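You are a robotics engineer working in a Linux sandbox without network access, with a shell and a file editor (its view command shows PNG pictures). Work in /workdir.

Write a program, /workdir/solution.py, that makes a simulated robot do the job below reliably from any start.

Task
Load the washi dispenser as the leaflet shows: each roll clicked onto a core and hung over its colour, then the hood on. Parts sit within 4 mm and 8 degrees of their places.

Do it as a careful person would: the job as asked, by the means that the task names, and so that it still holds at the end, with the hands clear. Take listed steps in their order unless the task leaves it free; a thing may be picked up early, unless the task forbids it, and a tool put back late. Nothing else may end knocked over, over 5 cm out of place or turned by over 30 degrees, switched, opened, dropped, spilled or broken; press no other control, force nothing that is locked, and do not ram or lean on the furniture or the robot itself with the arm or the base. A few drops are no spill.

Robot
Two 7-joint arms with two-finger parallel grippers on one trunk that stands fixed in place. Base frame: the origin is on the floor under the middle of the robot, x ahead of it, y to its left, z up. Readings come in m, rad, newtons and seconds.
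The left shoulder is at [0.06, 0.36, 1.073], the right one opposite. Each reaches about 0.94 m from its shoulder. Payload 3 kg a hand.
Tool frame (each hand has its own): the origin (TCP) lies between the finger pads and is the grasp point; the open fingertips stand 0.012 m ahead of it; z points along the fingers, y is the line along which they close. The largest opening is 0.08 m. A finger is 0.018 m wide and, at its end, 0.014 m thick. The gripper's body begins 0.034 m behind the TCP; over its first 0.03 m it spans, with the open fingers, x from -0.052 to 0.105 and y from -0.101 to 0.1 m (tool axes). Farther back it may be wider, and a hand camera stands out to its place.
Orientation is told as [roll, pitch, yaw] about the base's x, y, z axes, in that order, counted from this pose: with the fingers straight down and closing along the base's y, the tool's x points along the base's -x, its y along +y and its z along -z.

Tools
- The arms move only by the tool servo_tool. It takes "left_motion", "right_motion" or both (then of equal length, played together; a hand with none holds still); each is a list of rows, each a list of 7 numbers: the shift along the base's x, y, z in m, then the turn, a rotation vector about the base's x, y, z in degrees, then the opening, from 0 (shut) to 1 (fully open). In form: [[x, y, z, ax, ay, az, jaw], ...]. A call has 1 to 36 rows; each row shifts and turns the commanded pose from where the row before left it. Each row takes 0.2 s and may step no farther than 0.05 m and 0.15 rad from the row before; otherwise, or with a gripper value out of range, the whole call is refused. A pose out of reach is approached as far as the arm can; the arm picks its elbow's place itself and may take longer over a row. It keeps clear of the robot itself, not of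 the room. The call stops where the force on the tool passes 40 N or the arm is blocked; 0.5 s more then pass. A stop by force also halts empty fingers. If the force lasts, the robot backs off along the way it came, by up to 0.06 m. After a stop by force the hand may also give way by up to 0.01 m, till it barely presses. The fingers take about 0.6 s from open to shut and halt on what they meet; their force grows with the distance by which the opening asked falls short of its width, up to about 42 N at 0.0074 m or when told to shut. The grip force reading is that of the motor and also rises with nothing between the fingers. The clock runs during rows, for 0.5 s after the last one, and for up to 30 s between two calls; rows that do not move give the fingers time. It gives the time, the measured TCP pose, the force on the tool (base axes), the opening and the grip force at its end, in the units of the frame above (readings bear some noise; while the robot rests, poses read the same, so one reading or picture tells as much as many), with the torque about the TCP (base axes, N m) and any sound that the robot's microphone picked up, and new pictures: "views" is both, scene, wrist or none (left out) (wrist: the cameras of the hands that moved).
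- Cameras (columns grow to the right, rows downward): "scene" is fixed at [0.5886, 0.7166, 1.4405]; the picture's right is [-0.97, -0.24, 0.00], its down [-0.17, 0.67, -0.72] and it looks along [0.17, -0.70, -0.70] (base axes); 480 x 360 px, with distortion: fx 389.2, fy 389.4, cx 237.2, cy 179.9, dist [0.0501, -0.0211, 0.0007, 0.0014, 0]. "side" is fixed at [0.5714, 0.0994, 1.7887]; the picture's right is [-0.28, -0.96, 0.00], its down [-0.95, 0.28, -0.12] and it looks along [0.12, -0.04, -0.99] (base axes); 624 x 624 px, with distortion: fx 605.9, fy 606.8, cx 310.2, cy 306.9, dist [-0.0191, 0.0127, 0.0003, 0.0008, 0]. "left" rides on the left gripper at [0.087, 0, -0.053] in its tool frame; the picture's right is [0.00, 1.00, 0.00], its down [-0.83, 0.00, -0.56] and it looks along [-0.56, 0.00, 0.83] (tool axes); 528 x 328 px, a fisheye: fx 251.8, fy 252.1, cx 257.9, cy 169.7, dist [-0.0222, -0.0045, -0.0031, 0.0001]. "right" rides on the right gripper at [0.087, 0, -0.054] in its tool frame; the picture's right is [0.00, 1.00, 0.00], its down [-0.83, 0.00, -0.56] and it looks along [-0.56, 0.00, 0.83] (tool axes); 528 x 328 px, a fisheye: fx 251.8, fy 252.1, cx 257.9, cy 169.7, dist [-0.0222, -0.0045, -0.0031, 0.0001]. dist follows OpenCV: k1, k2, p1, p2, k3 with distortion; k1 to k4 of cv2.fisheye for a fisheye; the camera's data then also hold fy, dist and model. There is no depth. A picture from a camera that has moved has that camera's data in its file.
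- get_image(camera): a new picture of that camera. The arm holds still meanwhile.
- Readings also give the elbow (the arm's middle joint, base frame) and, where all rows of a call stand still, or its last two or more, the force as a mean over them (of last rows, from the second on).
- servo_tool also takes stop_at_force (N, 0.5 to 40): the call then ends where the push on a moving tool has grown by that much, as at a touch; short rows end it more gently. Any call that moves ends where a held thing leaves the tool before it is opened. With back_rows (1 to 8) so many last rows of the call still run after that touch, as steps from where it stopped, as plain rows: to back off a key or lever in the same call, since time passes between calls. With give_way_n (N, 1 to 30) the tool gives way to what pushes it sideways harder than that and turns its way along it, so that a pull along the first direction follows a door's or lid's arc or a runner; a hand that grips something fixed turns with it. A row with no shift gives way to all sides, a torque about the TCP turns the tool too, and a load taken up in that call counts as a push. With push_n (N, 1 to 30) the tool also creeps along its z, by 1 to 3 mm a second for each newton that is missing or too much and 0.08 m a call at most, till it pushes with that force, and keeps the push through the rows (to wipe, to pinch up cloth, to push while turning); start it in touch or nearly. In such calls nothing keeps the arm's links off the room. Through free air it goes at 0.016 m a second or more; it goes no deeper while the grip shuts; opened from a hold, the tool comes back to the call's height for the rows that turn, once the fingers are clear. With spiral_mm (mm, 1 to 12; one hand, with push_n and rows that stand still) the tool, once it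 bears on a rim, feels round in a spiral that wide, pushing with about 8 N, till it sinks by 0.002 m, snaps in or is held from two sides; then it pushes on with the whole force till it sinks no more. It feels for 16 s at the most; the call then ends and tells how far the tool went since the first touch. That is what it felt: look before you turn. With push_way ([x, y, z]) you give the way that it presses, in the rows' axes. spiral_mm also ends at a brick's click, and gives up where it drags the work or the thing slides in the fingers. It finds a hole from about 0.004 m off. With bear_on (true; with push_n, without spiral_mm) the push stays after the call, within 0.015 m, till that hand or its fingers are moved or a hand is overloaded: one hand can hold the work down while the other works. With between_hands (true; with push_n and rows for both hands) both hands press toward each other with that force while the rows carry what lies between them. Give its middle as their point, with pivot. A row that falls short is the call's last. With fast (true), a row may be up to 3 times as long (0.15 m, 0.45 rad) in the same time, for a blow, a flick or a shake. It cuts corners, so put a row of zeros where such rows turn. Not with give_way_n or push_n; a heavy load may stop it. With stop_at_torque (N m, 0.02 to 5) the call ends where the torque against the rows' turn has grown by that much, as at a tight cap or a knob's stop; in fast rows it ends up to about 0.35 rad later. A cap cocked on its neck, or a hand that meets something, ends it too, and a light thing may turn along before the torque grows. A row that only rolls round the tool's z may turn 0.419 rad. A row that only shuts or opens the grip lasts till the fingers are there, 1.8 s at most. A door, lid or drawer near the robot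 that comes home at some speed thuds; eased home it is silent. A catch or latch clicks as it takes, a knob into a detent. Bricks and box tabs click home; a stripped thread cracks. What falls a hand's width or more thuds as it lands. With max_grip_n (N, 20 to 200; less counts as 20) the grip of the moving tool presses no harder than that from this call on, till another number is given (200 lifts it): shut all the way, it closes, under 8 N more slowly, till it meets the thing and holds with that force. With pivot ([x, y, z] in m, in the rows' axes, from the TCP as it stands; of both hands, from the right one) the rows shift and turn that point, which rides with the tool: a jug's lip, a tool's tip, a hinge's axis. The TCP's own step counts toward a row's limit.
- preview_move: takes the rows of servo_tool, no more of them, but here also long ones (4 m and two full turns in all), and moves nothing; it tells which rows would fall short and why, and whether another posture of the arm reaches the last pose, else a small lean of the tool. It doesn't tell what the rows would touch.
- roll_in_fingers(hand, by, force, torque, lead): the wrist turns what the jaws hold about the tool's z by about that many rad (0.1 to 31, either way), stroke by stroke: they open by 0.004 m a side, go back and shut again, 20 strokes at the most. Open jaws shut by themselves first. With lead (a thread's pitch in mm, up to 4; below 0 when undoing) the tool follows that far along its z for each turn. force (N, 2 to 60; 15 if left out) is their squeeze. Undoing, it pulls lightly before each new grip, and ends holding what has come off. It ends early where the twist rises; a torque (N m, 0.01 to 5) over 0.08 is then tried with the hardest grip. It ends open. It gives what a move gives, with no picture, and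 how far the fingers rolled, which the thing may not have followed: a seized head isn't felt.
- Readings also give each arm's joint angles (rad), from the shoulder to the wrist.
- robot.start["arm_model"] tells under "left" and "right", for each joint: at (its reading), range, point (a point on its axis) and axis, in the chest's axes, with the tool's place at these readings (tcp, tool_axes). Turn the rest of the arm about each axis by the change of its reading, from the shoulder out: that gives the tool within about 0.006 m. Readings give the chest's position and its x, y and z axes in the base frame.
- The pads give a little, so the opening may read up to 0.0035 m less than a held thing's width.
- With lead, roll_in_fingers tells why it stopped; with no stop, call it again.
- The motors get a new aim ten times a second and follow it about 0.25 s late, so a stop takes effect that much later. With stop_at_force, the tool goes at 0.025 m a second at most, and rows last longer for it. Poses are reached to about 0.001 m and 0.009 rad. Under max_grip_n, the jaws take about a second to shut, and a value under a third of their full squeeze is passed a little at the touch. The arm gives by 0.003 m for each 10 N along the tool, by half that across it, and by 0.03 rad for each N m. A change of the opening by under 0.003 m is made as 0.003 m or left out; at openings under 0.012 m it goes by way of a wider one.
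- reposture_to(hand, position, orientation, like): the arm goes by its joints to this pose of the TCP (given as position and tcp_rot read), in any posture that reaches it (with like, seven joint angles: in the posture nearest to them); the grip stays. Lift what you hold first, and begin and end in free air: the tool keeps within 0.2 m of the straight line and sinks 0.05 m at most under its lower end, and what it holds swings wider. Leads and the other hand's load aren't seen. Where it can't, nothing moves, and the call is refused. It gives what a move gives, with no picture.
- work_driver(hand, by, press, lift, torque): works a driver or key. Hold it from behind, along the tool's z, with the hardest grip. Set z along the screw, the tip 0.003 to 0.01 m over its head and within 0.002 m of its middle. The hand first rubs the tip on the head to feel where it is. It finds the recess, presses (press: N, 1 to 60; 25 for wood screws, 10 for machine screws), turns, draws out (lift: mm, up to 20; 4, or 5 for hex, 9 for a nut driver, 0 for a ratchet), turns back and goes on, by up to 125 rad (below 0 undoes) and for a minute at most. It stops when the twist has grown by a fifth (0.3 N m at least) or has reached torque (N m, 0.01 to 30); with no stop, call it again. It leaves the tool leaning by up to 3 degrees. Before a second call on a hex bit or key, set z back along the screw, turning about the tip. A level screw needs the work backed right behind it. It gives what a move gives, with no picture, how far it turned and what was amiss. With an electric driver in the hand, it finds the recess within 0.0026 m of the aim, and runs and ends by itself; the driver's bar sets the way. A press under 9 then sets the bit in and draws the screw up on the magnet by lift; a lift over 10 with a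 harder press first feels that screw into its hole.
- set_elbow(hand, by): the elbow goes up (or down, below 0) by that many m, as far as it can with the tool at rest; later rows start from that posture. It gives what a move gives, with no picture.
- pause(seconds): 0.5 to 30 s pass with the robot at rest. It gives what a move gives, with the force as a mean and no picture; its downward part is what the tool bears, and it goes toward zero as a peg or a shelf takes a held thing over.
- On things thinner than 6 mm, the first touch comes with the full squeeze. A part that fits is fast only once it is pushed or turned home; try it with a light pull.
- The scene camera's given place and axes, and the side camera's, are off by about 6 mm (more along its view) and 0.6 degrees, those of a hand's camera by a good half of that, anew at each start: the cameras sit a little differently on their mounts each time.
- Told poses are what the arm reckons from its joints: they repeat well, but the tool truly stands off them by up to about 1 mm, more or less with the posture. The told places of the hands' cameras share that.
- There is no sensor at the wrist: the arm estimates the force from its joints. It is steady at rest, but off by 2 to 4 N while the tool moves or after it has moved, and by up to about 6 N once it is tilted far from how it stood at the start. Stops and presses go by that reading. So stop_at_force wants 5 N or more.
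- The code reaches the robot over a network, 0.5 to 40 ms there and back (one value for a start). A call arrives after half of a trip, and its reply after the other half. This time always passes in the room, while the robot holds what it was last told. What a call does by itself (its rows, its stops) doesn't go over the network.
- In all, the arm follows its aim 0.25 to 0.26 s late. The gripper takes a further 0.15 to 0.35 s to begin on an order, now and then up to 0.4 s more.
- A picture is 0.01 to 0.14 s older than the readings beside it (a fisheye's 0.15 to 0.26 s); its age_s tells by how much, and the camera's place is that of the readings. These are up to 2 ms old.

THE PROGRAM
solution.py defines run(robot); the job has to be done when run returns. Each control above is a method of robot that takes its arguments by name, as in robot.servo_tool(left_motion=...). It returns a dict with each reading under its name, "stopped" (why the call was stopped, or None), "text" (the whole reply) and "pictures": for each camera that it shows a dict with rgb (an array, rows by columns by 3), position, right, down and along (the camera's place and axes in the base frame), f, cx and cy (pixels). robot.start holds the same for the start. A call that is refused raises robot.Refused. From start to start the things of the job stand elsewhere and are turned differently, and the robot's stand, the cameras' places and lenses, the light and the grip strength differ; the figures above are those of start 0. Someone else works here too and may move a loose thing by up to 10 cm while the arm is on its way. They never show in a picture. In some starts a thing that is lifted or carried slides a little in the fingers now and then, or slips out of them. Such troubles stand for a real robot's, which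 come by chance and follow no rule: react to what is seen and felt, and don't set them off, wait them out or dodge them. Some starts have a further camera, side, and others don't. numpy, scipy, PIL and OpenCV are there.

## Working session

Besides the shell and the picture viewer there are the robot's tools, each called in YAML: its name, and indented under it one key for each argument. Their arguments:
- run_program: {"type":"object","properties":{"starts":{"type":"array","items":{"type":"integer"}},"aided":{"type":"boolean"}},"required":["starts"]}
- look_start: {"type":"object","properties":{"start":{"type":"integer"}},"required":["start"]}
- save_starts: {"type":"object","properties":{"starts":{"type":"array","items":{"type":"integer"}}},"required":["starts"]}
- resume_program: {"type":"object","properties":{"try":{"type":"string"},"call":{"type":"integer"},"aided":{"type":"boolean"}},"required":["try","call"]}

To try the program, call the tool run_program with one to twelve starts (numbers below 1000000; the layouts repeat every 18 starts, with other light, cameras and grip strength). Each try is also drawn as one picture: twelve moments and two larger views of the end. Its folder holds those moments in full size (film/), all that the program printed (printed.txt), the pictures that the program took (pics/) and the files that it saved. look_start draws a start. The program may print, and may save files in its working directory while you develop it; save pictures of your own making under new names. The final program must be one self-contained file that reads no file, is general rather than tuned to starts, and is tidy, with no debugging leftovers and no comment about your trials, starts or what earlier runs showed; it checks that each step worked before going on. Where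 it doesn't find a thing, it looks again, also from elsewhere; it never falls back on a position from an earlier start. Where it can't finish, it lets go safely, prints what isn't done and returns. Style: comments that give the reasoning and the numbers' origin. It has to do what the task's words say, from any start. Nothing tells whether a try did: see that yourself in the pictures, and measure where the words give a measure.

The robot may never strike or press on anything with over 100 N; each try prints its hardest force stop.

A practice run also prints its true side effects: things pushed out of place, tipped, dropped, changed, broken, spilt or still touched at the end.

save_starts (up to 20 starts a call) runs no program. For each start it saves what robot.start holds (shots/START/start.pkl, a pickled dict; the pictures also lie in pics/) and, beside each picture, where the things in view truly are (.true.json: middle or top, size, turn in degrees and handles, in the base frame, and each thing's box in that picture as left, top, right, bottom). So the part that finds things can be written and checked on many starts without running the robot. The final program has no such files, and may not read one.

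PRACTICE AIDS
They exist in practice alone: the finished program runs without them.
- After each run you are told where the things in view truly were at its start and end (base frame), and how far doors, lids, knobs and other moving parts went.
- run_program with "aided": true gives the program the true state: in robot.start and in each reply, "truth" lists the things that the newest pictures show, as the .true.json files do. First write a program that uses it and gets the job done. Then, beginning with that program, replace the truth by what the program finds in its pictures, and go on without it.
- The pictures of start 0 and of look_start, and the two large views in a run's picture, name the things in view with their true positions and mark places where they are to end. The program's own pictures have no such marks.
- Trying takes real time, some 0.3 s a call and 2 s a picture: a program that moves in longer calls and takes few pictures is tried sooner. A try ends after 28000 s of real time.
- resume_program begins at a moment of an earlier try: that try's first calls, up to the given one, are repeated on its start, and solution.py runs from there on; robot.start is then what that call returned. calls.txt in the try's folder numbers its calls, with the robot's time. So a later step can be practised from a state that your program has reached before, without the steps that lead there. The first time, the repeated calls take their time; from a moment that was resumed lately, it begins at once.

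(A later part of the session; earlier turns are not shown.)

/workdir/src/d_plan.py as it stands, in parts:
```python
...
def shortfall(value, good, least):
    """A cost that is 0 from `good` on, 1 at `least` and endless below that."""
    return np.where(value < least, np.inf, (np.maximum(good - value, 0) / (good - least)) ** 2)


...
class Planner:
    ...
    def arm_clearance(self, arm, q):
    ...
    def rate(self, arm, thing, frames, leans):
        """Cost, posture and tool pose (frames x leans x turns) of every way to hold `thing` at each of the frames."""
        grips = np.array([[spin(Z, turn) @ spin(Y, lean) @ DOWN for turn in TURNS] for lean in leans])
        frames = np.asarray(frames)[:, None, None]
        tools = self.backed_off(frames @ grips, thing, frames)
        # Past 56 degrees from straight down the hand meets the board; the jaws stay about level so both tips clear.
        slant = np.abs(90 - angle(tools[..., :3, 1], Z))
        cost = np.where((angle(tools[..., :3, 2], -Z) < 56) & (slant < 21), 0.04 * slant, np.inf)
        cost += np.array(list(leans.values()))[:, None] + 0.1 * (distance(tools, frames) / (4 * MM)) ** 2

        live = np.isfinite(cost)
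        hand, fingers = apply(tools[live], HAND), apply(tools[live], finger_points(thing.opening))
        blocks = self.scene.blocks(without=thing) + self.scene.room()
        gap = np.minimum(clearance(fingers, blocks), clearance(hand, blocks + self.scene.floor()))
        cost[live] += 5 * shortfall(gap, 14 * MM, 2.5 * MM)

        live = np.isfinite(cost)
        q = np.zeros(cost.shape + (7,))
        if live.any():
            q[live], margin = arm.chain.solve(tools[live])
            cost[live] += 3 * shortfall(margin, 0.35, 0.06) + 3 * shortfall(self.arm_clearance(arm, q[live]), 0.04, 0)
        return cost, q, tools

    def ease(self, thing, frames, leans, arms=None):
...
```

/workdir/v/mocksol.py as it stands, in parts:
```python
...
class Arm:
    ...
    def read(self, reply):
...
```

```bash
    """An upright obstacle under the frame, `top` higher than its origin."""
    yaw = np.arctan2(-frame[0, 1], frame[1, 1])
    return frame[0, 3], frame[1, 3], yaw, half_x, half_y, radius, frame[2, 3] + top


class Roll:
    opening = 64 * MM       # 10 mm to spare on either side
    width = 2 * ROLL_R
    symmetry = 10           # any of the hand's turns will do
    least_back = 3 * MM
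    hover = 48 * MM         # held this far over its place, it hides neither a core nor a bay

    def __init__(self, colour):
        self.colour, self.name = colour, colour + " roll"
        self.pose = None
        self.cored = False
        self.hung = False

    def outline(self):
        pins = [(0, 0, -PIN_Z), (0, 0, PIN_Z)] if self.cored else np.empty((0, 3))
        return np.vstack([circle(ROLL_R, -ROLL_HALF, 12), circle(ROLL_R, ROLL_HALF, 12), pins])

    def block(self):
        frame = around(self.pose[:3, 3], self.pose[:3, 2])
        cos, sin = abs(frame[2, 2]), abs(frame[2, 0])
        half_x = ROLL_R * cos + (ROLL_HALF + MM) * sin
        top = (self.outline() @ frame[2, :3]).max()
        return block(frame, half_x, ROLL_R, top, min(half_x, ROLL_R) * cos)

    @staticmethod
    def ground(scene, frames, points):
        """The height of what the fingertips must stay over."""
        return scene.floor_height(points, margin=4 * MM)


class Hood:
    name = "hood"
    opening = 46 * MM
    width = 2 * KNOB_R
    symmetry = 180
    least_back = 0.0
    hover = 65 * MM         # its rim is then 12 mm over the hung rolls

    def __init__(self):
        self.pose = None

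    @staticmethod
    def outline():
        return grid((-HOOD_HALF[0], 0, HOOD_HALF[0]), np.linspace(-HOOD_HALF[1], HOOD_HALF[1], 13), (HOOD_FOOT,))

    def blocks(self):
        tilt = np.hypot(*self.pose[2, :2])
        body = self.pose @ shift((0, 0, (HOOD_FOOT + HOOD_ROOF) / 2))
        return [block(body, HOOD_HALF[0] + 30 * MM * tilt, HOOD_HALF[1], (HOOD_ROOF - HOOD_FOOT) / 2 + 35 * MM * tilt),
                block(self.pose, KNOB_R, KNOB_R, KNOB_HALF, KNOB_R)]

    @staticmethod
    def ground(scene, frames, points):
        """The height of the roof under the fingertips."""
        normal, roof = frames[..., None, :3, 2], apply(frames, np.array([[0, 0, HOOD_ROOF]]))
        return points[..., 2] - np.sum((points - roof) * normal, axis=-1) / normal[..., 2]


class Scene:
    """Where the program believes things to be."""

    def __init__(self):
        self.board = None       # the middle of its top, y toward the cores
        self.dispenser = None
        self.posts = []         # the frame that a core has on each post
        self.cores = []         # the frames of the cores that are still free
        self.rolls = [Roll(colour) for colour in COLOURS]
        self.hood = Hood()

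    def bay(self, roll):
        """The roll's frame when it hangs. The leaflet shows every flange toward the red end."""
        return self.dispenser @ upright((0, BAY_Y[COLOURS.index(roll.colour)], AXLE_Z), -90, 90)

    def hood_seat(self):
        return self.dispenser @ shift((0, 0, PLATE[2] - HOOD_FOOT))

    def floor_height(self, points, margin=0.0):
        """The height of the board or the table under the points."""
        local = (points - self.board[:3, 3]) @ self.board[:3, :2]
        return self.board[2, 3] - BOARD_THICK * np.any(np.abs(local) > np.add(BOARD_HALF, margin), axis=-1)

    def floor(self):
        return [block(self.board, *BOARD_HALF, 0), block(self.board, 2, 2, -BOARD_THICK)]

    def room(self):
        """Fences: the table ends at a wall 0.24 m right of the board, and the leaflet leans back behind the board."""
        fences = [block(self.board @ shift((0, -BOARD_HALF[1] - 0.225 - 1, 0)), 2, 1, 2)]
        for behind, top in ((0.075, 0.05), (0.11, 0.10), (0.15, 0.27)):
            fences.append(block(self.board @ shift((BOARD_HALF[0] + behind + 0.5, 0, 0)), 0.5, 0.35, top))
        return fences

    def blocks(self, without=None):
        """What stands on board and table. Until all is found, anything may stand anywhere, as tall as the hood."""
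        if self.dispenser is None:
            return [block(self.board, 1, 1, KNOB_HALF - HOOD_FOOT + PLATE[2])]
        blocks = [block(self.dispenser, *PLATE[:2], PLINTH[2]),
                  block(self.dispenser, UPRIGHT[0], 3 * BAY_PITCH + UPRIGHT[1], UPRIGHT[2])]
        blocks += [block(post, POST_R, POST_R, POST_TOP - SEAT_Z, POST_R) for post in self.posts]
        for core in self.cores:
            blocks += [block(core, FLANGE_R, FLANGE_R, ROLL_HALF + MM, FLANGE_R), block(core, 7 * MM, 7 * MM, PIN_Z)]
        blocks += [roll.block() for roll in self.rolls if roll is not without and roll.pose is not None]
        if self.hood is not without and self.hood.pose is not None:
            blocks += self.hood.blocks()
        return blocks

    def free_spots(self, thing, near, room):
        """(cost, position) of spots on the board with that much room around them; the nearer, the cheaper."""
        spots = apply(self.board, grid(np.arange(-0.12, 0.121, 0.02), np.arange(-0.32, 0.321, 0.02), (0,)))
        gap = clearance(spots[:, None], self.blocks(without=thing))
        cost = np.linalg.norm(spots[:, :2] - near[:2], axis=1) / 0.1 + shortfall(gap, room + 25 * MM, room)
        return [(each, spot) for each, spot in zip(cost, spots) if np.isfinite(each)]


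E
cat > src/e_job.py <<'E'
# ---------------------------------------------------------------------------------------------------------------------
# The job
# ---------------------------------------------------------------------------------------------------------------------
# Angles between the fingers and a thing's axis, and what each costs. A lean buys reach but leaves less pad on the rim.
FROM_ABOVE = {0: 0, -12: 0.6, 12: 0.6, -24: 1.6, 24: 1.6, -33: 3}
ACROSS = {side * (90 + lean): cost for side in (-1, 1) for lean, cost in ((0, 0), (-10, 1), (10, 1), (-20, 3), (20, 3))}
HALF_WAY = {-45: 0, -38: 1, 45: 1.5, 54: 1.5, -54: 1.5, -135: 1, -126: 1.5, 135: 1, 126: 1.5, -90: 3, 90: 3}
CARRY_STEP = 30 * MM        # 0.15 m/s with something in the hand


def aligned(frame, position, axis):
    """The frame moved to the position and tipped, by the least turn, so that its z is the axis."""
    hinge = np.cross(frame[:3, 2], axis)
    frame = spin(hinge / (np.linalg.norm(hinge) + 1e-12), angle(frame[:3, 2], axis)) @ frame
    frame[:3, 3] = position
    return frame


class Job:
    def __init__(self, robot):
        self.robot = robot
        self.arms = [Arm(robot, "left"), Arm(robot, "right")]
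        self.scene = Scene()
        self.eyes = Eyes(robot, self.arms, self.scene)
        self.planner = Planner(self.arms, self.scene)

    def do(self):
        self.survey()
        for roll in self.scene.rolls:
            self.load(roll)
        self.cover()

    # -- getting about --------------------------------------------------------------------------------------------

    def travel(self, arm, goal, q_goal, onward=()):
        """Brings the empty hand to the goal, in a posture from which it can go on through the stops `onward`."""
        self.park(self.planner.other(arm))
        stops = self.planner.free_way(arm, goal, q_goal, onward)
        if stops is None:
            # A move by the joints may sink 0.05 m, so both its ends lie that much over the tallest thing.
            height = self.scene.board[2, 3] + 0.19
            start, end = (raised(pose, max(0, height - pose[2, 3])) for pose in (arm.aim, goal))
            arm.move(start)
            arm.reposture(end, arm.chain.follow(q_goal, way(goal, [end]))[0][-1])
            stops = [goal]
        return arm.move(*stops)

    def park(self, arm):
        if distance(arm.aim, PARKED[arm.side]) > 0.02:
            arm.move(raised(arm.aim, max(0, self.scene.board[2, 3] + 0.19 - arm.aim[2, 3])))
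            arm.reposture(PARKED[arm.side], self.planner.parked[arm])

    def look(self, arm, point, yaw=0, lean=0, reach=0.2):
        """A view of the point from the given side; None if the arm has no pose for it."""
        cost, tool, q = self.planner.viewpoint(arm, point, yaw, lean, reach)
        if np.isfinite(cost) and self.travel(arm, tool, q):
            return self.eyes.view(arm)

    def survey(self):
        overview = []
        for arm, y in zip(self.arms, (0.2, -0.2)):
            arm.jaws(FULL_OPENING)
            arm.move(shift((0.5, y, 1.12)) @ spin(Y, 15) @ DOWN)
        overview = [self.eyes.view(arm) for arm in self.arms]
        self.eyes.find_board(overview)
        views = []
        for arm, side, places in zip(self.arms, (1, -1), ((0.26, 0.04), (-0.38, -0.17))):
            for y in places:
                views.append(self.look(arm, apply(self.scene.board, np.array([[0.02, y, 0]]))[0], 0, 8, 0.3))
            for yaw, lean in ((30, 0), (-20, -20), (-80, 0)):
                views.append(self.look(arm, self.scene.board[:3, 3], side * yaw, lean, 0.215))
        self.eyes.find_all([view for view in views if view])

    # -- the steps that every move of a thing shares --------------------------------------------------------------

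    def pick(self, thing, plan):
        """Takes the thing after a last look. Returns False, with the hand empty and clear, if that failed."""
        arm = plan.arm
        hover = raised(plan.take, HOVER)
        q_hover = arm.chain.follow(plan.q, way(plan.take, [hover]))[0][-1]
        arm.opening = thing.opening
        if not self.travel(arm, hover, q_hover, [plan.take] + plan.stops()):
            return False
        planned = thing.pose
        if not self.eyes.confirm(thing, self.eyes.view(arm)):
            thing.pose = None
            return False
        if distance(planned, thing.pose) > 6 * MM or angle(planned[:3, 2], thing.pose[:3, 2]) > 8:
            return False
        take = aligned(planned, thing.pose[:3, 3], thing.pose[:3, 2]) @ plan.grip
        if arm.move(raised(take, 25 * MM)) and not arm.feel(take, 12):
            arm.jaws(0)
            if abs(arm.width - thing.width) < 5 * MM:
                plan.grip = np.linalg.inv(thing.pose) @ arm.pose
                return True
            arm.jaws(thing.opening)
        arm.move(hover)
        return False

    def carry(self, thing, plan):
        """Brings the held thing over its place and sees how it sits. Returns the view and its pose in the tool frame."""
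        arm = plan.arm
        arm.move(*plan.stops()[:2], raised(plan.put, thing.hover), step=CARRY_STEP)
        view = self.eyes.view(arm)
        held = self.eyes.in_hand(thing, view, np.linalg.inv(plan.grip))
        return view, held

    @staticmethod
    def tool_for(plan, held, target):
        """The tool pose that puts a roll, as it sits in the hand, on the target."""
        return aligned(plan.put @ held, target[:3, 3], target[:3, 2]) @ np.linalg.inv(held)

    def release(self, thing, arm, pose):
        arm.jaws(thing.opening)
        thing.pose = pose
        arm.move(raised(arm.aim, HOVER))

    # -- the rolls ------------------------------------------------------------------------------------------------

    def load(self, roll):
        for _ in range(12):
            if roll.hung:
                return
            if not roll.cored:
                self.give_core(roll)
            elif not self.hang(roll):
                self.stand(roll)
        raise Unfinished(f"the {roll.name} is not hung")

    def give_core(self, roll):
        """Clicks the roll onto a core, or first hands it over to the arm that reaches the cores."""
        cores = self.scene.cores
        costs = []
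        for i, core in enumerate(cores):
            self.scene.cores = cores[:i] + cores[i + 1:]
            costs.append(self.planner.ease(roll, [core], HALF_WAY)[0])
        index = int(np.argmin(costs))
        core = cores[index]
        self.scene.cores = cores[:index] + cores[index + 1:]
        plan = self.planner.plan(roll, FROM_ABOVE, [(0, core)])
        pressers = [arm for arm in self.arms if self.planner.ease(roll, [core], {0: 0}, [arm])[0] < 3]
        self.scene.cores = cores
        if plan is None or plan.cost > 6:
            spots = [(cost, shift(spot + ROLL_HALF * Z)) for cost, spot in
                     self.scene.free_spots(roll, roll.pose[:3, 3], 45 * MM)]
            relay = self.planner.plan(roll, FROM_ABOVE, spots,
                                      lambda frames: 2 * self.planner.ease(roll, frames, {0: 0}, pressers))
            if relay:
                return self.set_down(roll, relay)
        if plan is None:
            raise Unfinished(f"the {roll.name} is out of reach")
        self.press(roll, plan, index)

    def press(self, roll, plan, index):
        arm = plan.arm
        if not self.pick(roll, plan):
            return
        view, held = self.carry(roll, plan)
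        core = self.eyes.core(view, self.scene.cores[index])
        seat = self.tool_for(plan, held, core)
        arm.move(raised(seat, 22 * MM))
        arm.feel(raised(seat, -4 * MM), 8)
        heard = arm.text
        arm.feel(raised(seat, -17 * MM), 28)
        heard += arm.text
        arm.play(way(arm.aim, [seat]))
        roll.cored = True
        del self.scene.cores[index]
        self.release(roll, arm, core)

    def set_down(self, roll, plan):
        arm = plan.arm
        if not self.pick(roll, plan):
            return
        view, held = self.carry(roll, plan)
        put = self.tool_for(plan, held, plan.target)
        arm.move(raised(put, 8 * MM))
        arm.feel(raised(put, -4 * MM), 5)
        self.release(roll, arm, plan.target)

    def stand(self, roll):
        bay = self.scene.bay(roll)
        targets = [(cost + abs(yaw) / 45, shift(spot + ROLL_R * Z - bay[:3, 3]) @ shift(bay[:3, 3]) @ spin(Z, yaw)
                    @ shift(-bay[:3, 3]) @ bay)
                   for cost, spot in self.scene.free_spots(roll, bay[:3, 3], 40 * MM) for yaw in range(-135, 181, 45)]
        plan = self.planner.plan(roll, HALF_WAY, targets, lambda frames: self.planner.ease(roll, frames, ACROSS))
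        if plan is None:
            raise Unfinished(f"the {roll.name} cannot be stood up")
        self.set_down(roll, plan)

    def hang(self, roll):
        plan = self.planner.plan(roll, ACROSS, [(0, self.scene.bay(roll))])
        if plan is None:
            return False
        arm = plan.arm
        if not self.pick(roll, plan):
            return True
        view, held = self.carry(roll, plan)
        bay = self.scene.bay(roll)
        put = self.tool_for(plan, held, bay)
        arm.move(raised(put, 36 * MM))
        arm.feel(raised(put, -3 * MM), 5)
        self.release(roll, arm, bay)
        roll.hung = True
        self.eyes.confirm(roll, self.eyes.view(arm))
        return True

    # -- the hood -------------------------------------------------------------------------------------------------

    def cover(self):
        hood = self.scene.hood
        for _ in range(4):
            plan = self.planner.plan(hood, FROM_ABOVE, [(0, self.scene.hood_seat())])
            if plan is None:
                raise Unfinished("the hood is out of reach")
            arm = plan.arm
            for yaw in (-35, 35):
                self.look(arm, hood.pose[:3, 3] - 0.04 * Z, yaw, 0, 0.2)
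            if not self.pick(hood, plan):
                continue
            view, held = self.carry(hood, plan)
            seat = self.scene.hood_seat()
            seat = min((seat, seat @ spin(Z, 180)), key=lambda each: angle(each[:3, 1], (plan.put @ held)[:3, 1]))
            put = seat @ np.linalg.inv(held)
            arm.move(raised(put, hood.hover))
            self.eyes.view(arm)
            arm.feel(raised(put, 15 * MM), 6)
            self.eyes.view(arm)
            arm.feel(raised(put, -3 * MM), 6)
            self.release(hood, arm, seat)
            self.eyes.view(arm)
            for yaw in (-35, 35):
                self.look(arm, hood.pose[:3, 3] - 0.04 * Z, yaw, 0, 0.2)
            self.park(arm)
            return


def run(robot):
    job = Job(robot)
    try:
        job.do()
    except Unfinished as reason:
        print("Not done:", reason)
E
cat > dev/eyes_true.py <<'E'
import pickle, time
NOMINAL=np.eye(4); NOMINAL[:3,:3]=np.array([[0,1,0],[-0.8268,0,-0.5625],[-0.5625,0,0.8268]]).T; NOMINAL[:3,3]=(0.0867,0,-0.0534)
class Eyes:
    def __init__(s,robot,arms,scene):
        s.robot,s.arms,s.scene=robot,arms,scene; s.n=0; s.known={}; s.cores=[]
        for a in arms: a.mount=NOMINAL
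        s.note(robot.start['truth'])
    def note(s,truth):
        for t in truth:
            if t['name']=='tape core':
                if abs(t['centre'][2]-0.79)<0.0015 and not any(np.linalg.norm(np.subtract(c,t['centre']))<0.01 for c in s.cores): s.cores.append(t['centre']); print('core',t['centre'])
                continue
            o=s.known.get(t['name'])
            if o and np.linalg.norm(np.subtract(o['centre'],t['centre']))>0.0025: print('   truth',t['name'],o['centre'],'->',t['centre'],t['yaw'],t['tilt'])
            s.known[t['name']]=t
    def view(s,arm):
        import inspect
        o=s.robot.get_image(camera=arm.side); s.n+=1
        tag='_'.join(f.function for f in inspect.stack()[1:4] if f.function not in('do','load','run','<listcomp>'))
        cur=[r for r in s.scene.rolls if not r.hung]
        print('view',s.n,tag,arm.side,arm.pose[:3,3].round(4),'w',arm.width)
        if o.get('pictures'): pickle.dump(dict(pic=o['pictures'][arm.side],cam=arm.side,tool=arm.pose,width=arm.width,truth=o.get('truth'),tag=tag,colour=cur[0].colour if cur else 'hood',
           rolls={r.colour:(r.pose,r.cored,r.hung) for r in s.scene.rolls}),open(f'v{s.n:03d}.pkl','wb'))
        s.note(o['truth']); s.seen={t['name'] for t in o['truth']}
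        return s.n
    def find_board(s,views):
        c=s.known['loading board']['centre']; s.scene.board=shift((c[0],c[1],0.749))
    def true_pose(s,thing,guess=None):
        if thing.name=='hood':
            t=s.known['dust hood']; R=spin(Z,t['yaw']-90)
            if t['tilt']>2 and guess is None: R=R@spin(Y,t['tilt']*np.sign(R[0,0])*np.sign(t['centre'][0]-s.scene.board[0,3]))
            return shift(t['centre'])@R@shift((0,0,0.033))
        t=s.known[thing.colour+' washi roll']
        if guess is not None: return aligned(guess,t['centre'],guess[:3,2])
        return upright(t['centre'],0 if t['centre'][0]>s.scene.board[0,3] else 180,t['tilt'])
    def find_all(s,views):
        t=s.known['washi dispenser']; s.scene.dispenser=shift((*t['centre'][:2],0.749))@spin(Z,t['yaw']+90)
        s.scene.posts=[shift(c) for c in s.cores]; s.scene.cores=list(s.scene.posts)
        for r in s.scene.rolls+[s.scene.hood]: r.pose=s.true_pose(r)
    def confirm(s,thing,view):
        thing.pose=s.true_pose(thing,None if thing.name=='hood' else thing.pose)
        t=s.known['washi dispenser']; s.scene.dispenser=shift((*t['centre'][:2],0.749))@spin(Z,t['yaw']+90)
        for r in s.scene.rolls:
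            if r is not thing and not r.cored: r.pose=s.true_pose(r)
        if thing.name!='hood': s.scene.hood.pose=s.true_pose(s.scene.hood)
        return True
    def in_hand(s,thing,view,guess):
        arm=[a for a in s.arms if a.opening==0][0]
        p=s.true_pose(thing,arm.pose@guess)
        if distance(p,arm.pose@guess)>0.02: raise Unfinished('slipped '+thing.name)
        print('   in hand, off by',((p-arm.pose@guess)[:3,3]*1000).round(1))
        return np.linalg.inv(arm.pose)@p
    def core(s,view,core): return core
E
cat > dev/log.py <<'E'
# ---- development logging
def _wrap():
    import time
    t0=time.time()
    play=Arm.play
    def logged(self,poses,**k):
        aim=poses[-1]; r=play(self,poses,**k)
        x=[l for l in self.text.split('\n') if l and not l.startswith(('left_','right_','chest','time','stops so far'))]
        err=(self.pose-aim)[:3,3]*1000
        if x or k or np.abs(err).max()>2 or len(poses)==1: print('     play',self.side,len(poses),k or '','aim',aim[:3,3].round(4),'err',err.round(1),'F',self.force,'w',self.width,[l[:90] for l in x] or '')
        return r
    Arm.play=logged
    rep=Arm.reposture
    def rep2(self,goal,like):
        rep(self,goal,like); print('     reposture',self.side,goal[:3,3].round(3),'dq',np.abs(self.q-like).max().round(2),self.stopped or '')
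    Arm.reposture=rep2
    plan=Planner.plan
    def plan2(self,thing,leans,targets,then=None):
        import inspect
        t=time.process_time(); p=plan(self,thing,leans,targets,then)
        f=lambda T:'(%.3f %.3f %.3f yaw %.0f th %.0f sl %.0f)'%(*T[:3,3],np.degrees(np.arctan2(-T[0,1],T[1,1])),np.degrees(np.arcsin(T[2,0])),np.degrees(np.arcsin(T[2,1])))
        print('PLAN',inspect.stack()[1].function,thing.name,'%.1fs'%(time.process_time()-t),'none' if p is None else f'{p.arm.side} cost {p.cost:.1f} {f(p.take)} -> {f(p.put)} h {p.height:.3f}')
        return p
    Planner.plan=plan2
_wrap()
E
cat > dev/mock.py <<'E'
import sys,pickle,json,numpy as np,time,io,contextlib
src=''.join(open(f).read() for f in ('src/a_head.py','src/b_arm.py','src/c0_things.py','src/d_plan.py','dev/eyes_true.py','src/e_job.py','dev/log.py'))
open('v/mocksol.py','w').write(src); sys.path.insert(0,'v')
import mocksol as S
from scipy.spatial.transform import Rotation as Rot
class Mock:
    class Refused(Exception): pass
    def __init__(s,n):
        s.start=pickle.load(open(f'shots/{n}/start.pkl','rb')); T={}
        for c in('scene','side','left','right'):
            for t in json.load(open(f'shots/{n}/pics/000_{c}.true.json'))['things']: T[t['name']+(str(t['centre']) if t['name']=='tape core' else '')]=t
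        b=T['loading board']['centre']; T={k:v for k,v in T.items() if 'core' not in k}
        for dx in(-.05,.04):
            for dy in(.165,.243,.321): T[f'c{dx}{dy}']=dict(name='tape core',centre=[b[0]+dx,b[1]+dy,0.79],yaw=90,tilt=0)
        s.T=T; s.start['truth']=list(T.values()); s.ch={h:S.Chain(s.start,h) for h in('left','right')}
        s.q={h:np.array(s.start[h+'_joint angles']) for h in s.ch}; s.cmd={h:s.ch[h].forward(s.q[h][None])[0][0] for h in s.ch}; s.w={h:.08 for h in s.ch}; s.held=None
        s.start.update(s.reply()); s.rows=0; s.calls=0
    def reply(s):
        o=dict(stopped=None,text='')
        for h in s.ch:
            p=s.cmd[h]; o[h+'_position']=p[:3,3].tolist(); o[h+'_tcp_rot']=Rot.from_matrix(p[:3,:3]@S.DOWN[:3,:3]).as_euler('xyz'); o[h+'_joint angles']=s.q[h]; o[h+'_grip_width']=s.w[h]; o[h+'_ft_force']=[0,0,0]
        return o
    def servo_tool(s,left_motion=None,right_motion=None,**k):
        h='left' if left_motion else 'right'; rows=np.array(left_motion or right_motion); path=[]; s.rows+=len(rows); s.calls+=1
        assert len(rows)<=36 and np.linalg.norm(rows[:,:3],axis=1).max()<=0.05 and np.linalg.norm(rows[:,3:6],axis=1).max()<=8.59
        for r in rows:
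            p=s.cmd[h].copy(); p[:3,3]+=r[:3]; p[:3,:3]=Rot.from_rotvec(np.radians(r[3:6])).as_matrix()@p[:3,:3]; s.cmd[h]=p; path.append(p)
        Q,m=s.ch[h].follow(s.q[h],np.array(path)); s.q[h]=Q[-1]
        if m<0.02: print('!!! margin',h,m,Q[-1].round(2))
        if rows[-1,6]==0 and s.held is None:
            t=min((t for t in s.T.values() if 'roll' in t['name'] or 'hood' in t['name']),key=lambda t:np.linalg.norm(np.subtract(t['centre'],s.cmd[h][:3,3])[:2]))
            s.held=(t,np.linalg.inv(s.cmd[h])@S.shift(t['centre'])@S.spin(S.Z,t['yaw']),h); s.w[h]=0.042 if 'roll' in t['name'] else 0.019
        if rows[-1,6]>0:
            s.w[h]=rows[-1,6]*.08
            if s.held and s.held[2]==h: s.held=None
        if s.held:
            p=s.cmd[s.held[2]]@s.held[1]; s.held[0]['centre']=p[:3,3].round(4).tolist()
            if 'hood' in s.held[0]['name']: s.held[0]['yaw']=np.degrees(np.arctan2(p[1,0],p[0,0])); s.held[0]['tilt']=0
        return s.reply()
    def reposture_to(s,hand,position,orientation,like):
        p=S.shift(position); p[:3,:3]=Rot.from_euler('xyz',orientation).as_matrix()@S.DOWN[:3,:3]; s.calls+=1
        Q,m=s.ch[hand].follow(np.array(like),np.array([p,p,p]))
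        if m<0.02: print('!!! reposture margin',m)
        path=s.q[hand]+np.linspace(0,1,20)[:,None]*(Q[-1]-s.q[hand]); T=s.ch[hand].forward(path)[0]
        sc=s.job.scene; g=S.clearance(S.apply(T,np.vstack([S.HAND,S.finger_points(.08)])),sc.room()+sc.blocks()).min()
        if g<0.015: print('!!! reposture gap',hand,round(g,3))
        s.q[hand]=Q[-1]; s.cmd[hand]=p
        return s.reply()
    def get_image(s,camera): return dict(truth=[dict(t) for t in s.T.values()])
if __name__=='__main__':
    verbose='-v' in sys.argv
    for n in [int(a) for a in sys.argv[1:] if a!='-v']:
        r=Mock(n); t=time.time(); buf=io.StringIO()
        with contextlib.redirect_stdout(buf):
            job=S.Job(r); r.job=job
            try: job.do()
            except S.Unfinished as e: print('!!! NOT DONE',e)
        L=buf.getvalue().split('\n')
        print('== start',n,'%.0fs'%(time.time()-t),'calls',r.calls,'rows',r.rows,'views',job.eyes.n,'repostures',sum('reposture' in l for l in L))
        for l in L:
            if verbose and 'play' not in l or '!!!' in l or (l.startswith('PLAN') and 'none' not in l and (float(l.split('cost ')[1].split()[0])>7)): print(l)
E
python3 dev/mock.py 0 -v
```

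```text
== start 0 20s calls 279 rows 1423 views 69 repostures 25
core [0.69, 0.24, 0.79]
core [0.69, 0.318, 0.79]
core [0.69, 0.396, 0.79]
core [0.78, 0.24, 0.79]
core [0.78, 0.318, 0.79]
core [0.78, 0.396, 0.79]
view 1 survey_<module> left [0.5  0.2  1.12] w 0.08
view 2 survey_<module> right [ 0.5  -0.2   1.12] w 0.08
     reposture right [ 0.36 -0.34  1.1 ] dq 0.0 
view 3 look_survey left [0.7058 0.335  0.9532] w 0.08
view 4 look_survey left [0.7058 0.115  0.9532] w 0.08
view 5 look_survey left [0.7103 0.0579 0.8734] w 0.08
view 6 look_survey left [0.6698 0.1006 0.8842] w 0.08
view 7 look_survey left [0.7341 0.1087 0.8734] w 0.08
     reposture left [0.36 0.34 1.1 ] dq 0.0 
view 8 look_survey right [ 0.7058 -0.305   0.9532] w 0.08
view 9 look_survey right [ 0.7058 -0.095   0.9532] w 0.08
view 10 look_survey right [0.7103 0.0921 0.8734] w 0.08
view 11 look_survey right [0.6698 0.0494 0.8842] w 0.08
view 12 look_survey right [0.7341 0.0413 0.8734] w 0.08
PLAN give_core red roll 0.1s none
PLAN give_core red roll 0.7s right cost 5.8 (0.851 -0.090 0.766 yaw -150 th 24 sl 0) -> (0.677 -0.108 0.767 yaw -140 th 24 sl 0) h 0.815
view 13 pick_set_down_give_core right [ 0.8511 -0.0903  0.8211] w 0.064
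view 14 carry_set_down_give_core right [ 0.6765 -0.1079  0.8146] w 0.042
   truth red washi roll [0.855, -0.088, 0.756] -> [0.68, -0.105, 0.8045] 124.0 0
   in hand, off by [ 0. -0.  0.]
PLAN give_core red roll 0.2s left cost 0.7 (0.680 -0.105 0.763 yaw 60 th 0 sl 0) -> (0.690 0.396 0.797 yaw 120 th 0 sl 0) h 0.845
     reposture right [ 0.36 -0.34  1.1 ] dq 0.0 
     reposture left [ 0.68  -0.105  0.939] dq 0.0 
view 15 pick_press_give_core left [ 0.68   -0.105   0.8185] w 0.064
   truth red washi roll [0.68, -0.105, 0.8045] -> [0.68, -0.105, 0.7525] 124.0 0
view 16 carry_press_give_core left [0.69  0.396 0.845] w 0.042
   truth red washi roll [0.68, -0.105, 0.7525] -> [0.69, 0.396, 0.838] 124.0 0
   in hand, off by [ 0.  0. -0.]
PLAN hang red roll 0.0s none
PLAN stand red roll 1.1s left cost 3.1 (0.690 0.398 0.792 yaw -90 th -45 sl 0) -> (0.639 0.154 0.773 yaw -135 th 45 sl 0) h 0.841
     reposture left [0.69  0.398 0.939] dq 0.0 
view 17 pick_set_down_stand left [0.69   0.3981 0.8471] w 0.064
   truth red washi roll [0.69, 0.396, 0.838] -> [0.69, 0.396, 0.79] 124.0 0
view 18 carry_set_down_stand left [0.6385 0.1535 0.8211] w 0.042
   truth red washi roll [0.69, 0.396, 0.79] -> [0.64, 0.155, 0.819] 124.0 0
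   in hand, off by [ 0. -0. -0.]
PLAN hang red roll 0.1s left cost 0.4 (0.640 0.155 0.774 yaw -135 th 0 sl 0) -> (0.740 0.153 0.789 yaw -90 th 0 sl -0) h 0.837
view 19 pick_hang left [0.64  0.155 0.829] w 0.064
   truth red washi roll [0.64, 0.155, 0.819] -> [0.64, 0.155, 0.767] 124.0 0
view 20 carry_hang left [0.74   0.153  0.8374] w 0.042
   truth red washi roll [0.64, 0.155, 0.767] -> [0.74, 0.153, 0.8344] 124.0 0
   in hand, off by [0. 0. 0.]
view 21 hang left [0.74   0.153  0.8414] w 0.064
   truth red washi roll [0.74, 0.153, 0.8344] -> [0.74, 0.153, 0.7834] 124.0 0
PLAN give_core orange roll 0.2s none
PLAN give_core orange roll 0.7s right cost 3.5 (0.674 -0.352 0.754 yaw -120 th 0 sl 0) -> (0.660 -0.145 0.764 yaw -90 th 0 sl 0) h 0.812
     reposture left [0.36 0.34 1.1 ] dq 0.0 
     reposture right [ 0.674 -0.352  0.939] dq 0.0 
view 22 pick_set_down_give_core right [ 0.674  -0.352   0.8095] w 0.064
view 23 carry_set_down_give_core right [ 0.66  -0.145  0.812] w 0.042
   truth orange washi roll [0.674, -0.352, 0.747] -> [0.66, -0.145, 0.8045] -109.0 0
   in hand, off by [ 0. -0.  0.]
PLAN give_core orange roll 0.2s left cost 0.6 (0.660 -0.145 0.763 yaw 60 th 0 sl 0) -> (0.780 0.396 0.797 yaw 110 th 0 sl 0) h 0.845
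     reposture right [ 0.36 -0.34  1.1 ] dq 0.0 
     reposture left [ 0.66  -0.145  0.939] dq 0.0 
view 24 pick_press_give_core left [ 0.66   -0.145   0.8185] w 0.064
   truth orange washi roll [0.66, -0.145, 0.8045] -> [0.66, -0.145, 0.7525] -109.0 0
view 25 carry_press_give_core left [0.78  0.396 0.845] w 0.042
   truth orange washi roll [0.66, -0.145, 0.7525] -> [0.78, 0.396, 0.838] -109.0 0
   in hand, off by [ 0.  0. -0.]
PLAN hang orange roll 0.0s none
PLAN stand orange roll 0.8s left cost 3.1 (0.780 0.398 0.792 yaw -80 th -45 sl 0) -> (0.639 0.114 0.773 yaw -135 th 45 sl 0) h 0.841
     reposture left [0.78  0.398 0.939] dq 0.0 
view 26 pick_set_down_stand left [0.7796 0.3981 0.8471] w 0.064
   truth orange washi roll [0.78, 0.396, 0.838] -> [0.78, 0.396, 0.79] -109.0 0
view 27 carry_set_down_stand left [0.6385 0.1135 0.8211] w 0.042
   truth orange washi roll [0.78, 0.396, 0.79] -> [0.64, 0.115, 0.819] -109.0 0
   in hand, off by [ 0. -0. -0.]
PLAN hang orange roll 0.1s left cost 0.4 (0.640 0.115 0.774 yaw -135 th 0 sl 0) -> (0.740 0.122 0.789 yaw -90 th 0 sl -0) h 0.837
view 28 pick_hang left [0.64  0.115 0.829] w 0.064
   truth orange washi roll [0.64, 0.115, 0.819] -> [0.64, 0.115, 0.767] -109.0 0
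view 29 carry_hang left [0.74   0.1218 0.8374] w 0.042
   truth orange washi roll [0.64, 0.115, 0.767] -> [0.74, 0.1218, 0.8344] -109.0 0
   in hand, off by [0. 0. 0.]
view 30 hang left [0.74   0.1218 0.8414] w 0.064
   truth orange washi roll [0.74, 0.1218, 0.8344] -> [0.74, 0.1218, 0.7834] -109.0 0
PLAN give_core yellow roll 0.2s right cost 5.0 (0.772 -0.147 0.766 yaw 10 th -24 sl 0) -> (0.687 0.237 0.800 yaw 40 th -24 sl 0) h 0.848
     reposture left [0.36 0.34 1.1 ] dq 0.0 
view 31 pick_press_give_core right [ 0.7716 -0.1468  0.8211] w 0.064
view 32 carry_press_give_core right [0.6865 0.2371 0.8481] w 0.042
   truth yellow washi roll [0.776, -0.146, 0.756] -> [0.69, 0.24, 0.838] -117.0 0
   in hand, off by [ 0.  0. -0.]
PLAN hang yellow roll 0.0s none
PLAN stand yellow roll 1.2s right cost 3.0 (0.688 0.239 0.792 yaw 30 th -45 sl 0) -> (0.760 -0.107 0.773 yaw -90 th 45 sl -0) h 0.841
view 33 pick_set_down_stand right [0.6882 0.2389 0.8471] w 0.064
   truth yellow washi roll [0.69, 0.24, 0.838] -> [0.69, 0.24, 0.79] -117.0 0
view 34 carry_set_down_stand right [ 0.76   -0.1071  0.8211] w 0.042
   truth yellow washi roll [0.69, 0.24, 0.79] -> [0.76, -0.105, 0.819] -117.0 0
   in hand, off by [ 0. -0. -0.]
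PLAN hang yellow roll 0.1s left cost 1.6 (0.757 -0.105 0.779 yaw -90 th -0 sl 20) -> (0.740 0.091 0.794 yaw -90 th 0 sl 0) h 0.842
     reposture right [ 0.36 -0.34  1.1 ] dq 0.0 
     reposture left [ 0.757 -0.105  0.939] dq 0.0 
view 35 pick_hang left [ 0.7573 -0.105   0.8335] w 0.064
   truth yellow washi roll [0.76, -0.105, 0.819] -> [0.76, -0.105, 0.767] -117.0 0
view 36 carry_hang left [0.74   0.0906 0.8424] w 0.042
   truth yellow washi roll [0.76, -0.105, 0.767] -> [0.74, 0.0906, 0.8344] -117.0 0
   in hand, off by [0. 0. 0.]
view 37 hang left [0.74   0.0906 0.8464] w 0.064
   truth yellow washi roll [0.74, 0.0906, 0.8344] -> [0.74, 0.0906, 0.7834] -117.0 0
PLAN give_core green roll 0.2s none
PLAN give_core green roll 3.8s right cost 3.0 (0.780 -0.246 0.763 yaw -150 th 0 sl 0) -> (0.660 -0.145 0.764 yaw -130 th 0 sl 0) h 0.812
     reposture left [0.36 0.34 1.1 ] dq 0.0 
     reposture right [ 0.78  -0.246  0.939] dq 0.0 
view 38 pick_set_down_give_core right [ 0.78   -0.246   0.8185] w 0.064
view 39 carry_set_down_give_core right [ 0.66  -0.145  0.812] w 0.042
   truth green washi roll [0.78, -0.246, 0.756] -> [0.66, -0.145, 0.8045] 90.0 0
   in hand, off by [ 0. -0.  0.]
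PLAN give_core green roll 0.2s left cost 0.8 (0.660 -0.145 0.763 yaw 60 th 0 sl 0) -> (0.690 0.318 0.797 yaw 110 th 0 sl 0) h 0.845
     reposture right [ 0.36 -0.34  1.1 ] dq 0.0 
     reposture left [ 0.66  -0.145  0.939] dq 0.0 
view 40 pick_press_give_core left [ 0.66   -0.145   0.8185] w 0.064
   truth green washi roll [0.66, -0.145, 0.8045] -> [0.66, -0.145, 0.7525] 90.0 0
view 41 carry_press_give_core left [0.69  0.318 0.845] w 0.042
   truth green washi roll [0.66, -0.145, 0.7525] -> [0.69, 0.318, 0.838] 90.0 0
   in hand, off by [ 0.  0. -0.]
PLAN hang green roll 0.0s none
PLAN stand green roll 1.4s left cost 3.4 (0.689 0.320 0.792 yaw -70 th -45 sl 0) -> (0.638 0.074 0.773 yaw -135 th 45 sl -0) h 0.821
     reposture left [0.689 0.32  0.939] dq 0.0 
view 42 pick_set_down_stand left [0.6893 0.32   0.8471] w 0.064
   truth green washi roll [0.69, 0.318, 0.838] -> [0.69, 0.318, 0.79] 90.0 0
view 43 carry_set_down_stand left [0.6385 0.0735 0.8211] w 0.042
   truth green washi roll [0.69, 0.318, 0.79] -> [0.64, 0.075, 0.819] 90.0 0
   in hand, off by [ 0. -0. -0.]
PLAN hang green roll 0.1s left cost 0.9 (0.640 0.075 0.774 yaw -135 th 0 sl 0) -> (0.740 0.059 0.789 yaw -90 th 0 sl -0) h 0.837
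view 44 pick_hang left [0.64  0.075 0.829] w 0.064
   truth green washi roll [0.64, 0.075, 0.819] -> [0.64, 0.075, 0.767] 90.0 0
view 45 carry_hang left [0.74   0.0594 0.8374] w 0.042
   truth green washi roll [0.64, 0.075, 0.767] -> [0.74, 0.0594, 0.8344] 90.0 0
   in hand, off by [-0.  0.  0.]
view 46 hang left [0.74   0.0594 0.8414] w 0.064
   truth green washi roll [0.74, 0.0594, 0.8344] -> [0.74, 0.0594, 0.7834] 90.0 0
PLAN give_core blue roll 0.2s left cost 0.7 (0.598 -0.209 0.763 yaw 50 th 0 sl 0) -> (0.780 0.318 0.797 yaw 100 th 0 sl 0) h 0.846
     reposture left [ 0.598 -0.209  0.939] dq 0.0 
view 47 pick_press_give_core left [ 0.598  -0.209   0.8185] w 0.064
view 48 carry_press_give_core left [0.78   0.318  0.8455] w 0.042
   truth blue washi roll [0.598, -0.209, 0.756] -> [0.78, 0.318, 0.838] -77.0 0
   in hand, off by [ 0. -0. -0.]
PLAN hang blue roll 0.0s none
PLAN stand blue roll 2.2s left cost 3.4 (0.779 0.320 0.792 yaw -70 th -45 sl 0) -> (0.638 0.074 0.773 yaw -135 th 45 sl -0) h 0.841
     reposture left [0.779 0.32  0.939] dq 0.0 
view 49 pick_set_down_stand left [0.7793 0.32   0.8471] w 0.064
   truth blue washi roll [0.78, 0.318, 0.838] -> [0.78, 0.318, 0.79] -77.0 0
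view 50 carry_set_down_stand left [0.6385 0.0735 0.8211] w 0.042
   truth blue washi roll [0.78, 0.318, 0.79] -> [0.64, 0.075, 0.819] -77.0 0
   in hand, off by [ 0. -0. -0.]
PLAN hang blue roll 0.1s right cost 2.2 (0.640 0.075 0.774 yaw 45 th 0 sl -0) -> (0.739 0.028 0.789 yaw 90 th -0 sl -10) h 0.847
     reposture left [0.36 0.34 1.1 ] dq 0.0 
view 51 pick_hang right [0.64  0.075 0.829] w 0.064
   truth blue washi roll [0.64, 0.075, 0.819] -> [0.64, 0.075, 0.767] -77.0 0
view 52 carry_hang right [0.7395 0.0282 0.8374] w 0.042
   truth blue washi roll [0.64, 0.075, 0.767] -> [0.74, 0.0282, 0.8344] -77.0 0
   in hand, off by [-0.  0.  0.]
view 53 hang right [0.7395 0.0282 0.8414] w 0.064
   truth blue washi roll [0.74, 0.0282, 0.8344] -> [0.74, 0.0282, 0.7834] -77.0 0
PLAN give_core purple roll 0.2s left cost 0.5 (0.640 -0.013 0.763 yaw 160 th 0 sl 0) -> (0.780 0.240 0.797 yaw -170 th 0 sl 0) h 0.846
     reposture right [ 0.36 -0.34  1.1 ] dq 0.0 
     reposture left [ 0.64  -0.013  0.939] dq 0.0 
view 54 pick_press_give_core left [ 0.64   -0.013   0.8185] w 0.064
view 55 carry_press_give_core left [0.78   0.24   0.8455] w 0.042
   truth purple washi roll [0.64, -0.013, 0.756] -> [0.78, 0.24, 0.838] 176.0 0
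   in hand, off by [ 0.  0. -0.]
PLAN hang purple roll 0.0s none
PLAN stand purple roll 0.3s left cost 2.7 (0.781 0.242 0.792 yaw -110 th -45 sl 0) -> (0.640 -0.027 0.773 yaw -90 th 44 sl 10) h 0.841
view 56 pick_set_down_stand left [0.7807 0.242  0.8471] w 0.064
   truth purple washi roll [0.78, 0.24, 0.838] -> [0.78, 0.24, 0.79] 176.0 0
view 57 carry_set_down_stand left [ 0.6396 -0.0271  0.8211] w 0.042
   truth purple washi roll [0.78, 0.24, 0.79] -> [0.64, -0.025, 0.819] 176.0 0
   in hand, off by [ 0. -0. -0.]
PLAN hang purple roll 0.1s left cost 0.3 (0.640 -0.025 0.774 yaw -90 th 0 sl 0) -> (0.740 -0.003 0.789 yaw -90 th 0 sl 0) h 0.837
view 58 pick_hang left [ 0.64  -0.025  0.829] w 0.064
   truth purple washi roll [0.64, -0.025, 0.819] -> [0.64, -0.025, 0.767] 176.0 0
view 59 carry_hang left [ 0.74   -0.003   0.8374] w 0.042
   truth purple washi roll [0.64, -0.025, 0.767] -> [0.74, -0.003, 0.8344] 176.0 0
   in hand, off by [0. 0. 0.]
view 60 hang left [ 0.74   -0.003   0.8414] w 0.064
   truth purple washi roll [0.74, -0.003, 0.8344] -> [0.74, -0.003, 0.7834] 176.0 0
PLAN cover hood 0.1s left cost 2.3 (0.876 0.101 0.826 yaw -2 th -24 sl 0) -> (0.738 0.074 0.833 yaw 30 th -24 sl 0) h 0.898
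view 61 look_cover left [0.8269 0.1658 0.893 ] w 0.064
     reposture left [0.797 0.086 0.939] dq 0.0 
view 62 look_cover left [0.7969 0.0862 0.893 ] w 0.064
view 63 pick_cover left [0.8759 0.1011 0.8806] w 0.046
view 64 carry_cover left [0.7382 0.074  0.8981] w 0.019
   truth dust hood [0.878, 0.101, 0.788] -> [0.74, 0.075, 0.8605] 90.00000000000001 0
   in hand, off by [0. 0. 0.]
view 65 cover_<module> left [0.7382 0.074  0.8981] w 0.019
view 66 cover_<module> left [0.7382 0.074  0.8481] w 0.019
   truth dust hood [0.74, 0.075, 0.8605] -> [0.74, 0.075, 0.8105] 89.99999999999999 0
view 67 cover_<module> left [0.7382 0.074  0.8851] w 0.046
   truth dust hood [0.74, 0.075, 0.8105] -> [0.74, 0.075, 0.7925] 89.99999999999999 0
view 68 look_cover left [0.7189 0.0898 0.9005] w 0.046
view 69 look_cover left [0.7189 0.0602 0.9005] w 0.046
     reposture left [0.36 0.34 1.1 ] dq 0.0 
```

```bash
cd /workdir && python3 - <<'E'
s=open('src/d_plan.py').read()
s=s.replace("""            cost[live] += 3 * shortfall(margin, 0.35, 0.06) + 3 * shortfall(self.arm_clearance(arm, q[live]), 0.04, 0)
""","""            cost[live] += 3 * shortfall(margin, 0.35, 0.06) + 3 * shortfall(self.arm_clearance(arm, q[live]), 0.04, 0)
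            cost += 0.1 * (q[..., 6] + 0.5) ** 2        # of equal grips, the one that leaves the wrist mid-range
""").replace("0.04 * slant","0.06 * slant")
open('src/d_plan.py','w').write(s)
E
export OMP_NUM_THREADS=1; (python3 dev/mock.py 1 2 3 4 5 6 7 8 > v/a.txt 2>&1 & python3 dev/mock.py 9 10 11 12 13 14 15 16 17 > v/b.txt 2>&1; wait); cat v/a.txt v/b.txt
```

```text
== start 1 12s calls 234 rows 1324 views 63 repostures 16
!!! reposture gap right 0.014
== start 2 12s calls 243 rows 1324 views 63 repostures 19
== start 3 14s calls 242 rows 1357 views 63 repostures 19
== start 4 29s calls 271 rows 1432 views 69 repostures 20
== start 5 2s calls 20 rows 140 views 12 repostures 3
!!! NOT DONE the red roll is out of reach
== start 6 20s calls 254 rows 1514 views 65 repostures 21
== start 7 20s calls 260 rows 1486 views 67 repostures 20
PLAN give_core red roll 1.4s right cost 8.5 (0.872 -0.137 0.757 yaw 10 th -24 sl 0) -> (0.586 -0.147 0.767 yaw 30 th -24 sl 0) h 0.825
PLAN give_core orange roll 0.2s left cost 7.8 (0.809 -0.052 0.766 yaw -180 th 24 sl 0) -> (0.643 0.293 0.800 yaw -50 th 24 sl 0) h 0.848
== start 8 12s calls 239 rows 1370 views 63 repostures 18
== start 9 12s calls 235 rows 1363 views 63 repostures 16
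== start 10 22s calls 247 rows 1366 views 63 repostures 22
== start 11 12s calls 234 rows 1333 views 63 repostures 16
== start 12 14s calls 231 rows 1348 views 63 repostures 13
== start 13 17s calls 241 rows 1426 views 63 repostures 17
!!! margin right -1.0 [-0.88 -0.3   1.24  2.63  1.46  1.    0.83]
== start 14 50s calls 293 rows 1577 views 73 repostures 23
== start 15 5s calls 51 rows 353 views 19 repostures 4
!!! NOT DONE the orange roll is out of reach
== start 16 1s calls 18 rows 154 views 12 repostures 2
!!! NOT DONE the red roll is out of reach
== start 17 22s calls 276 rows 1458 views 69 repostures 23
```

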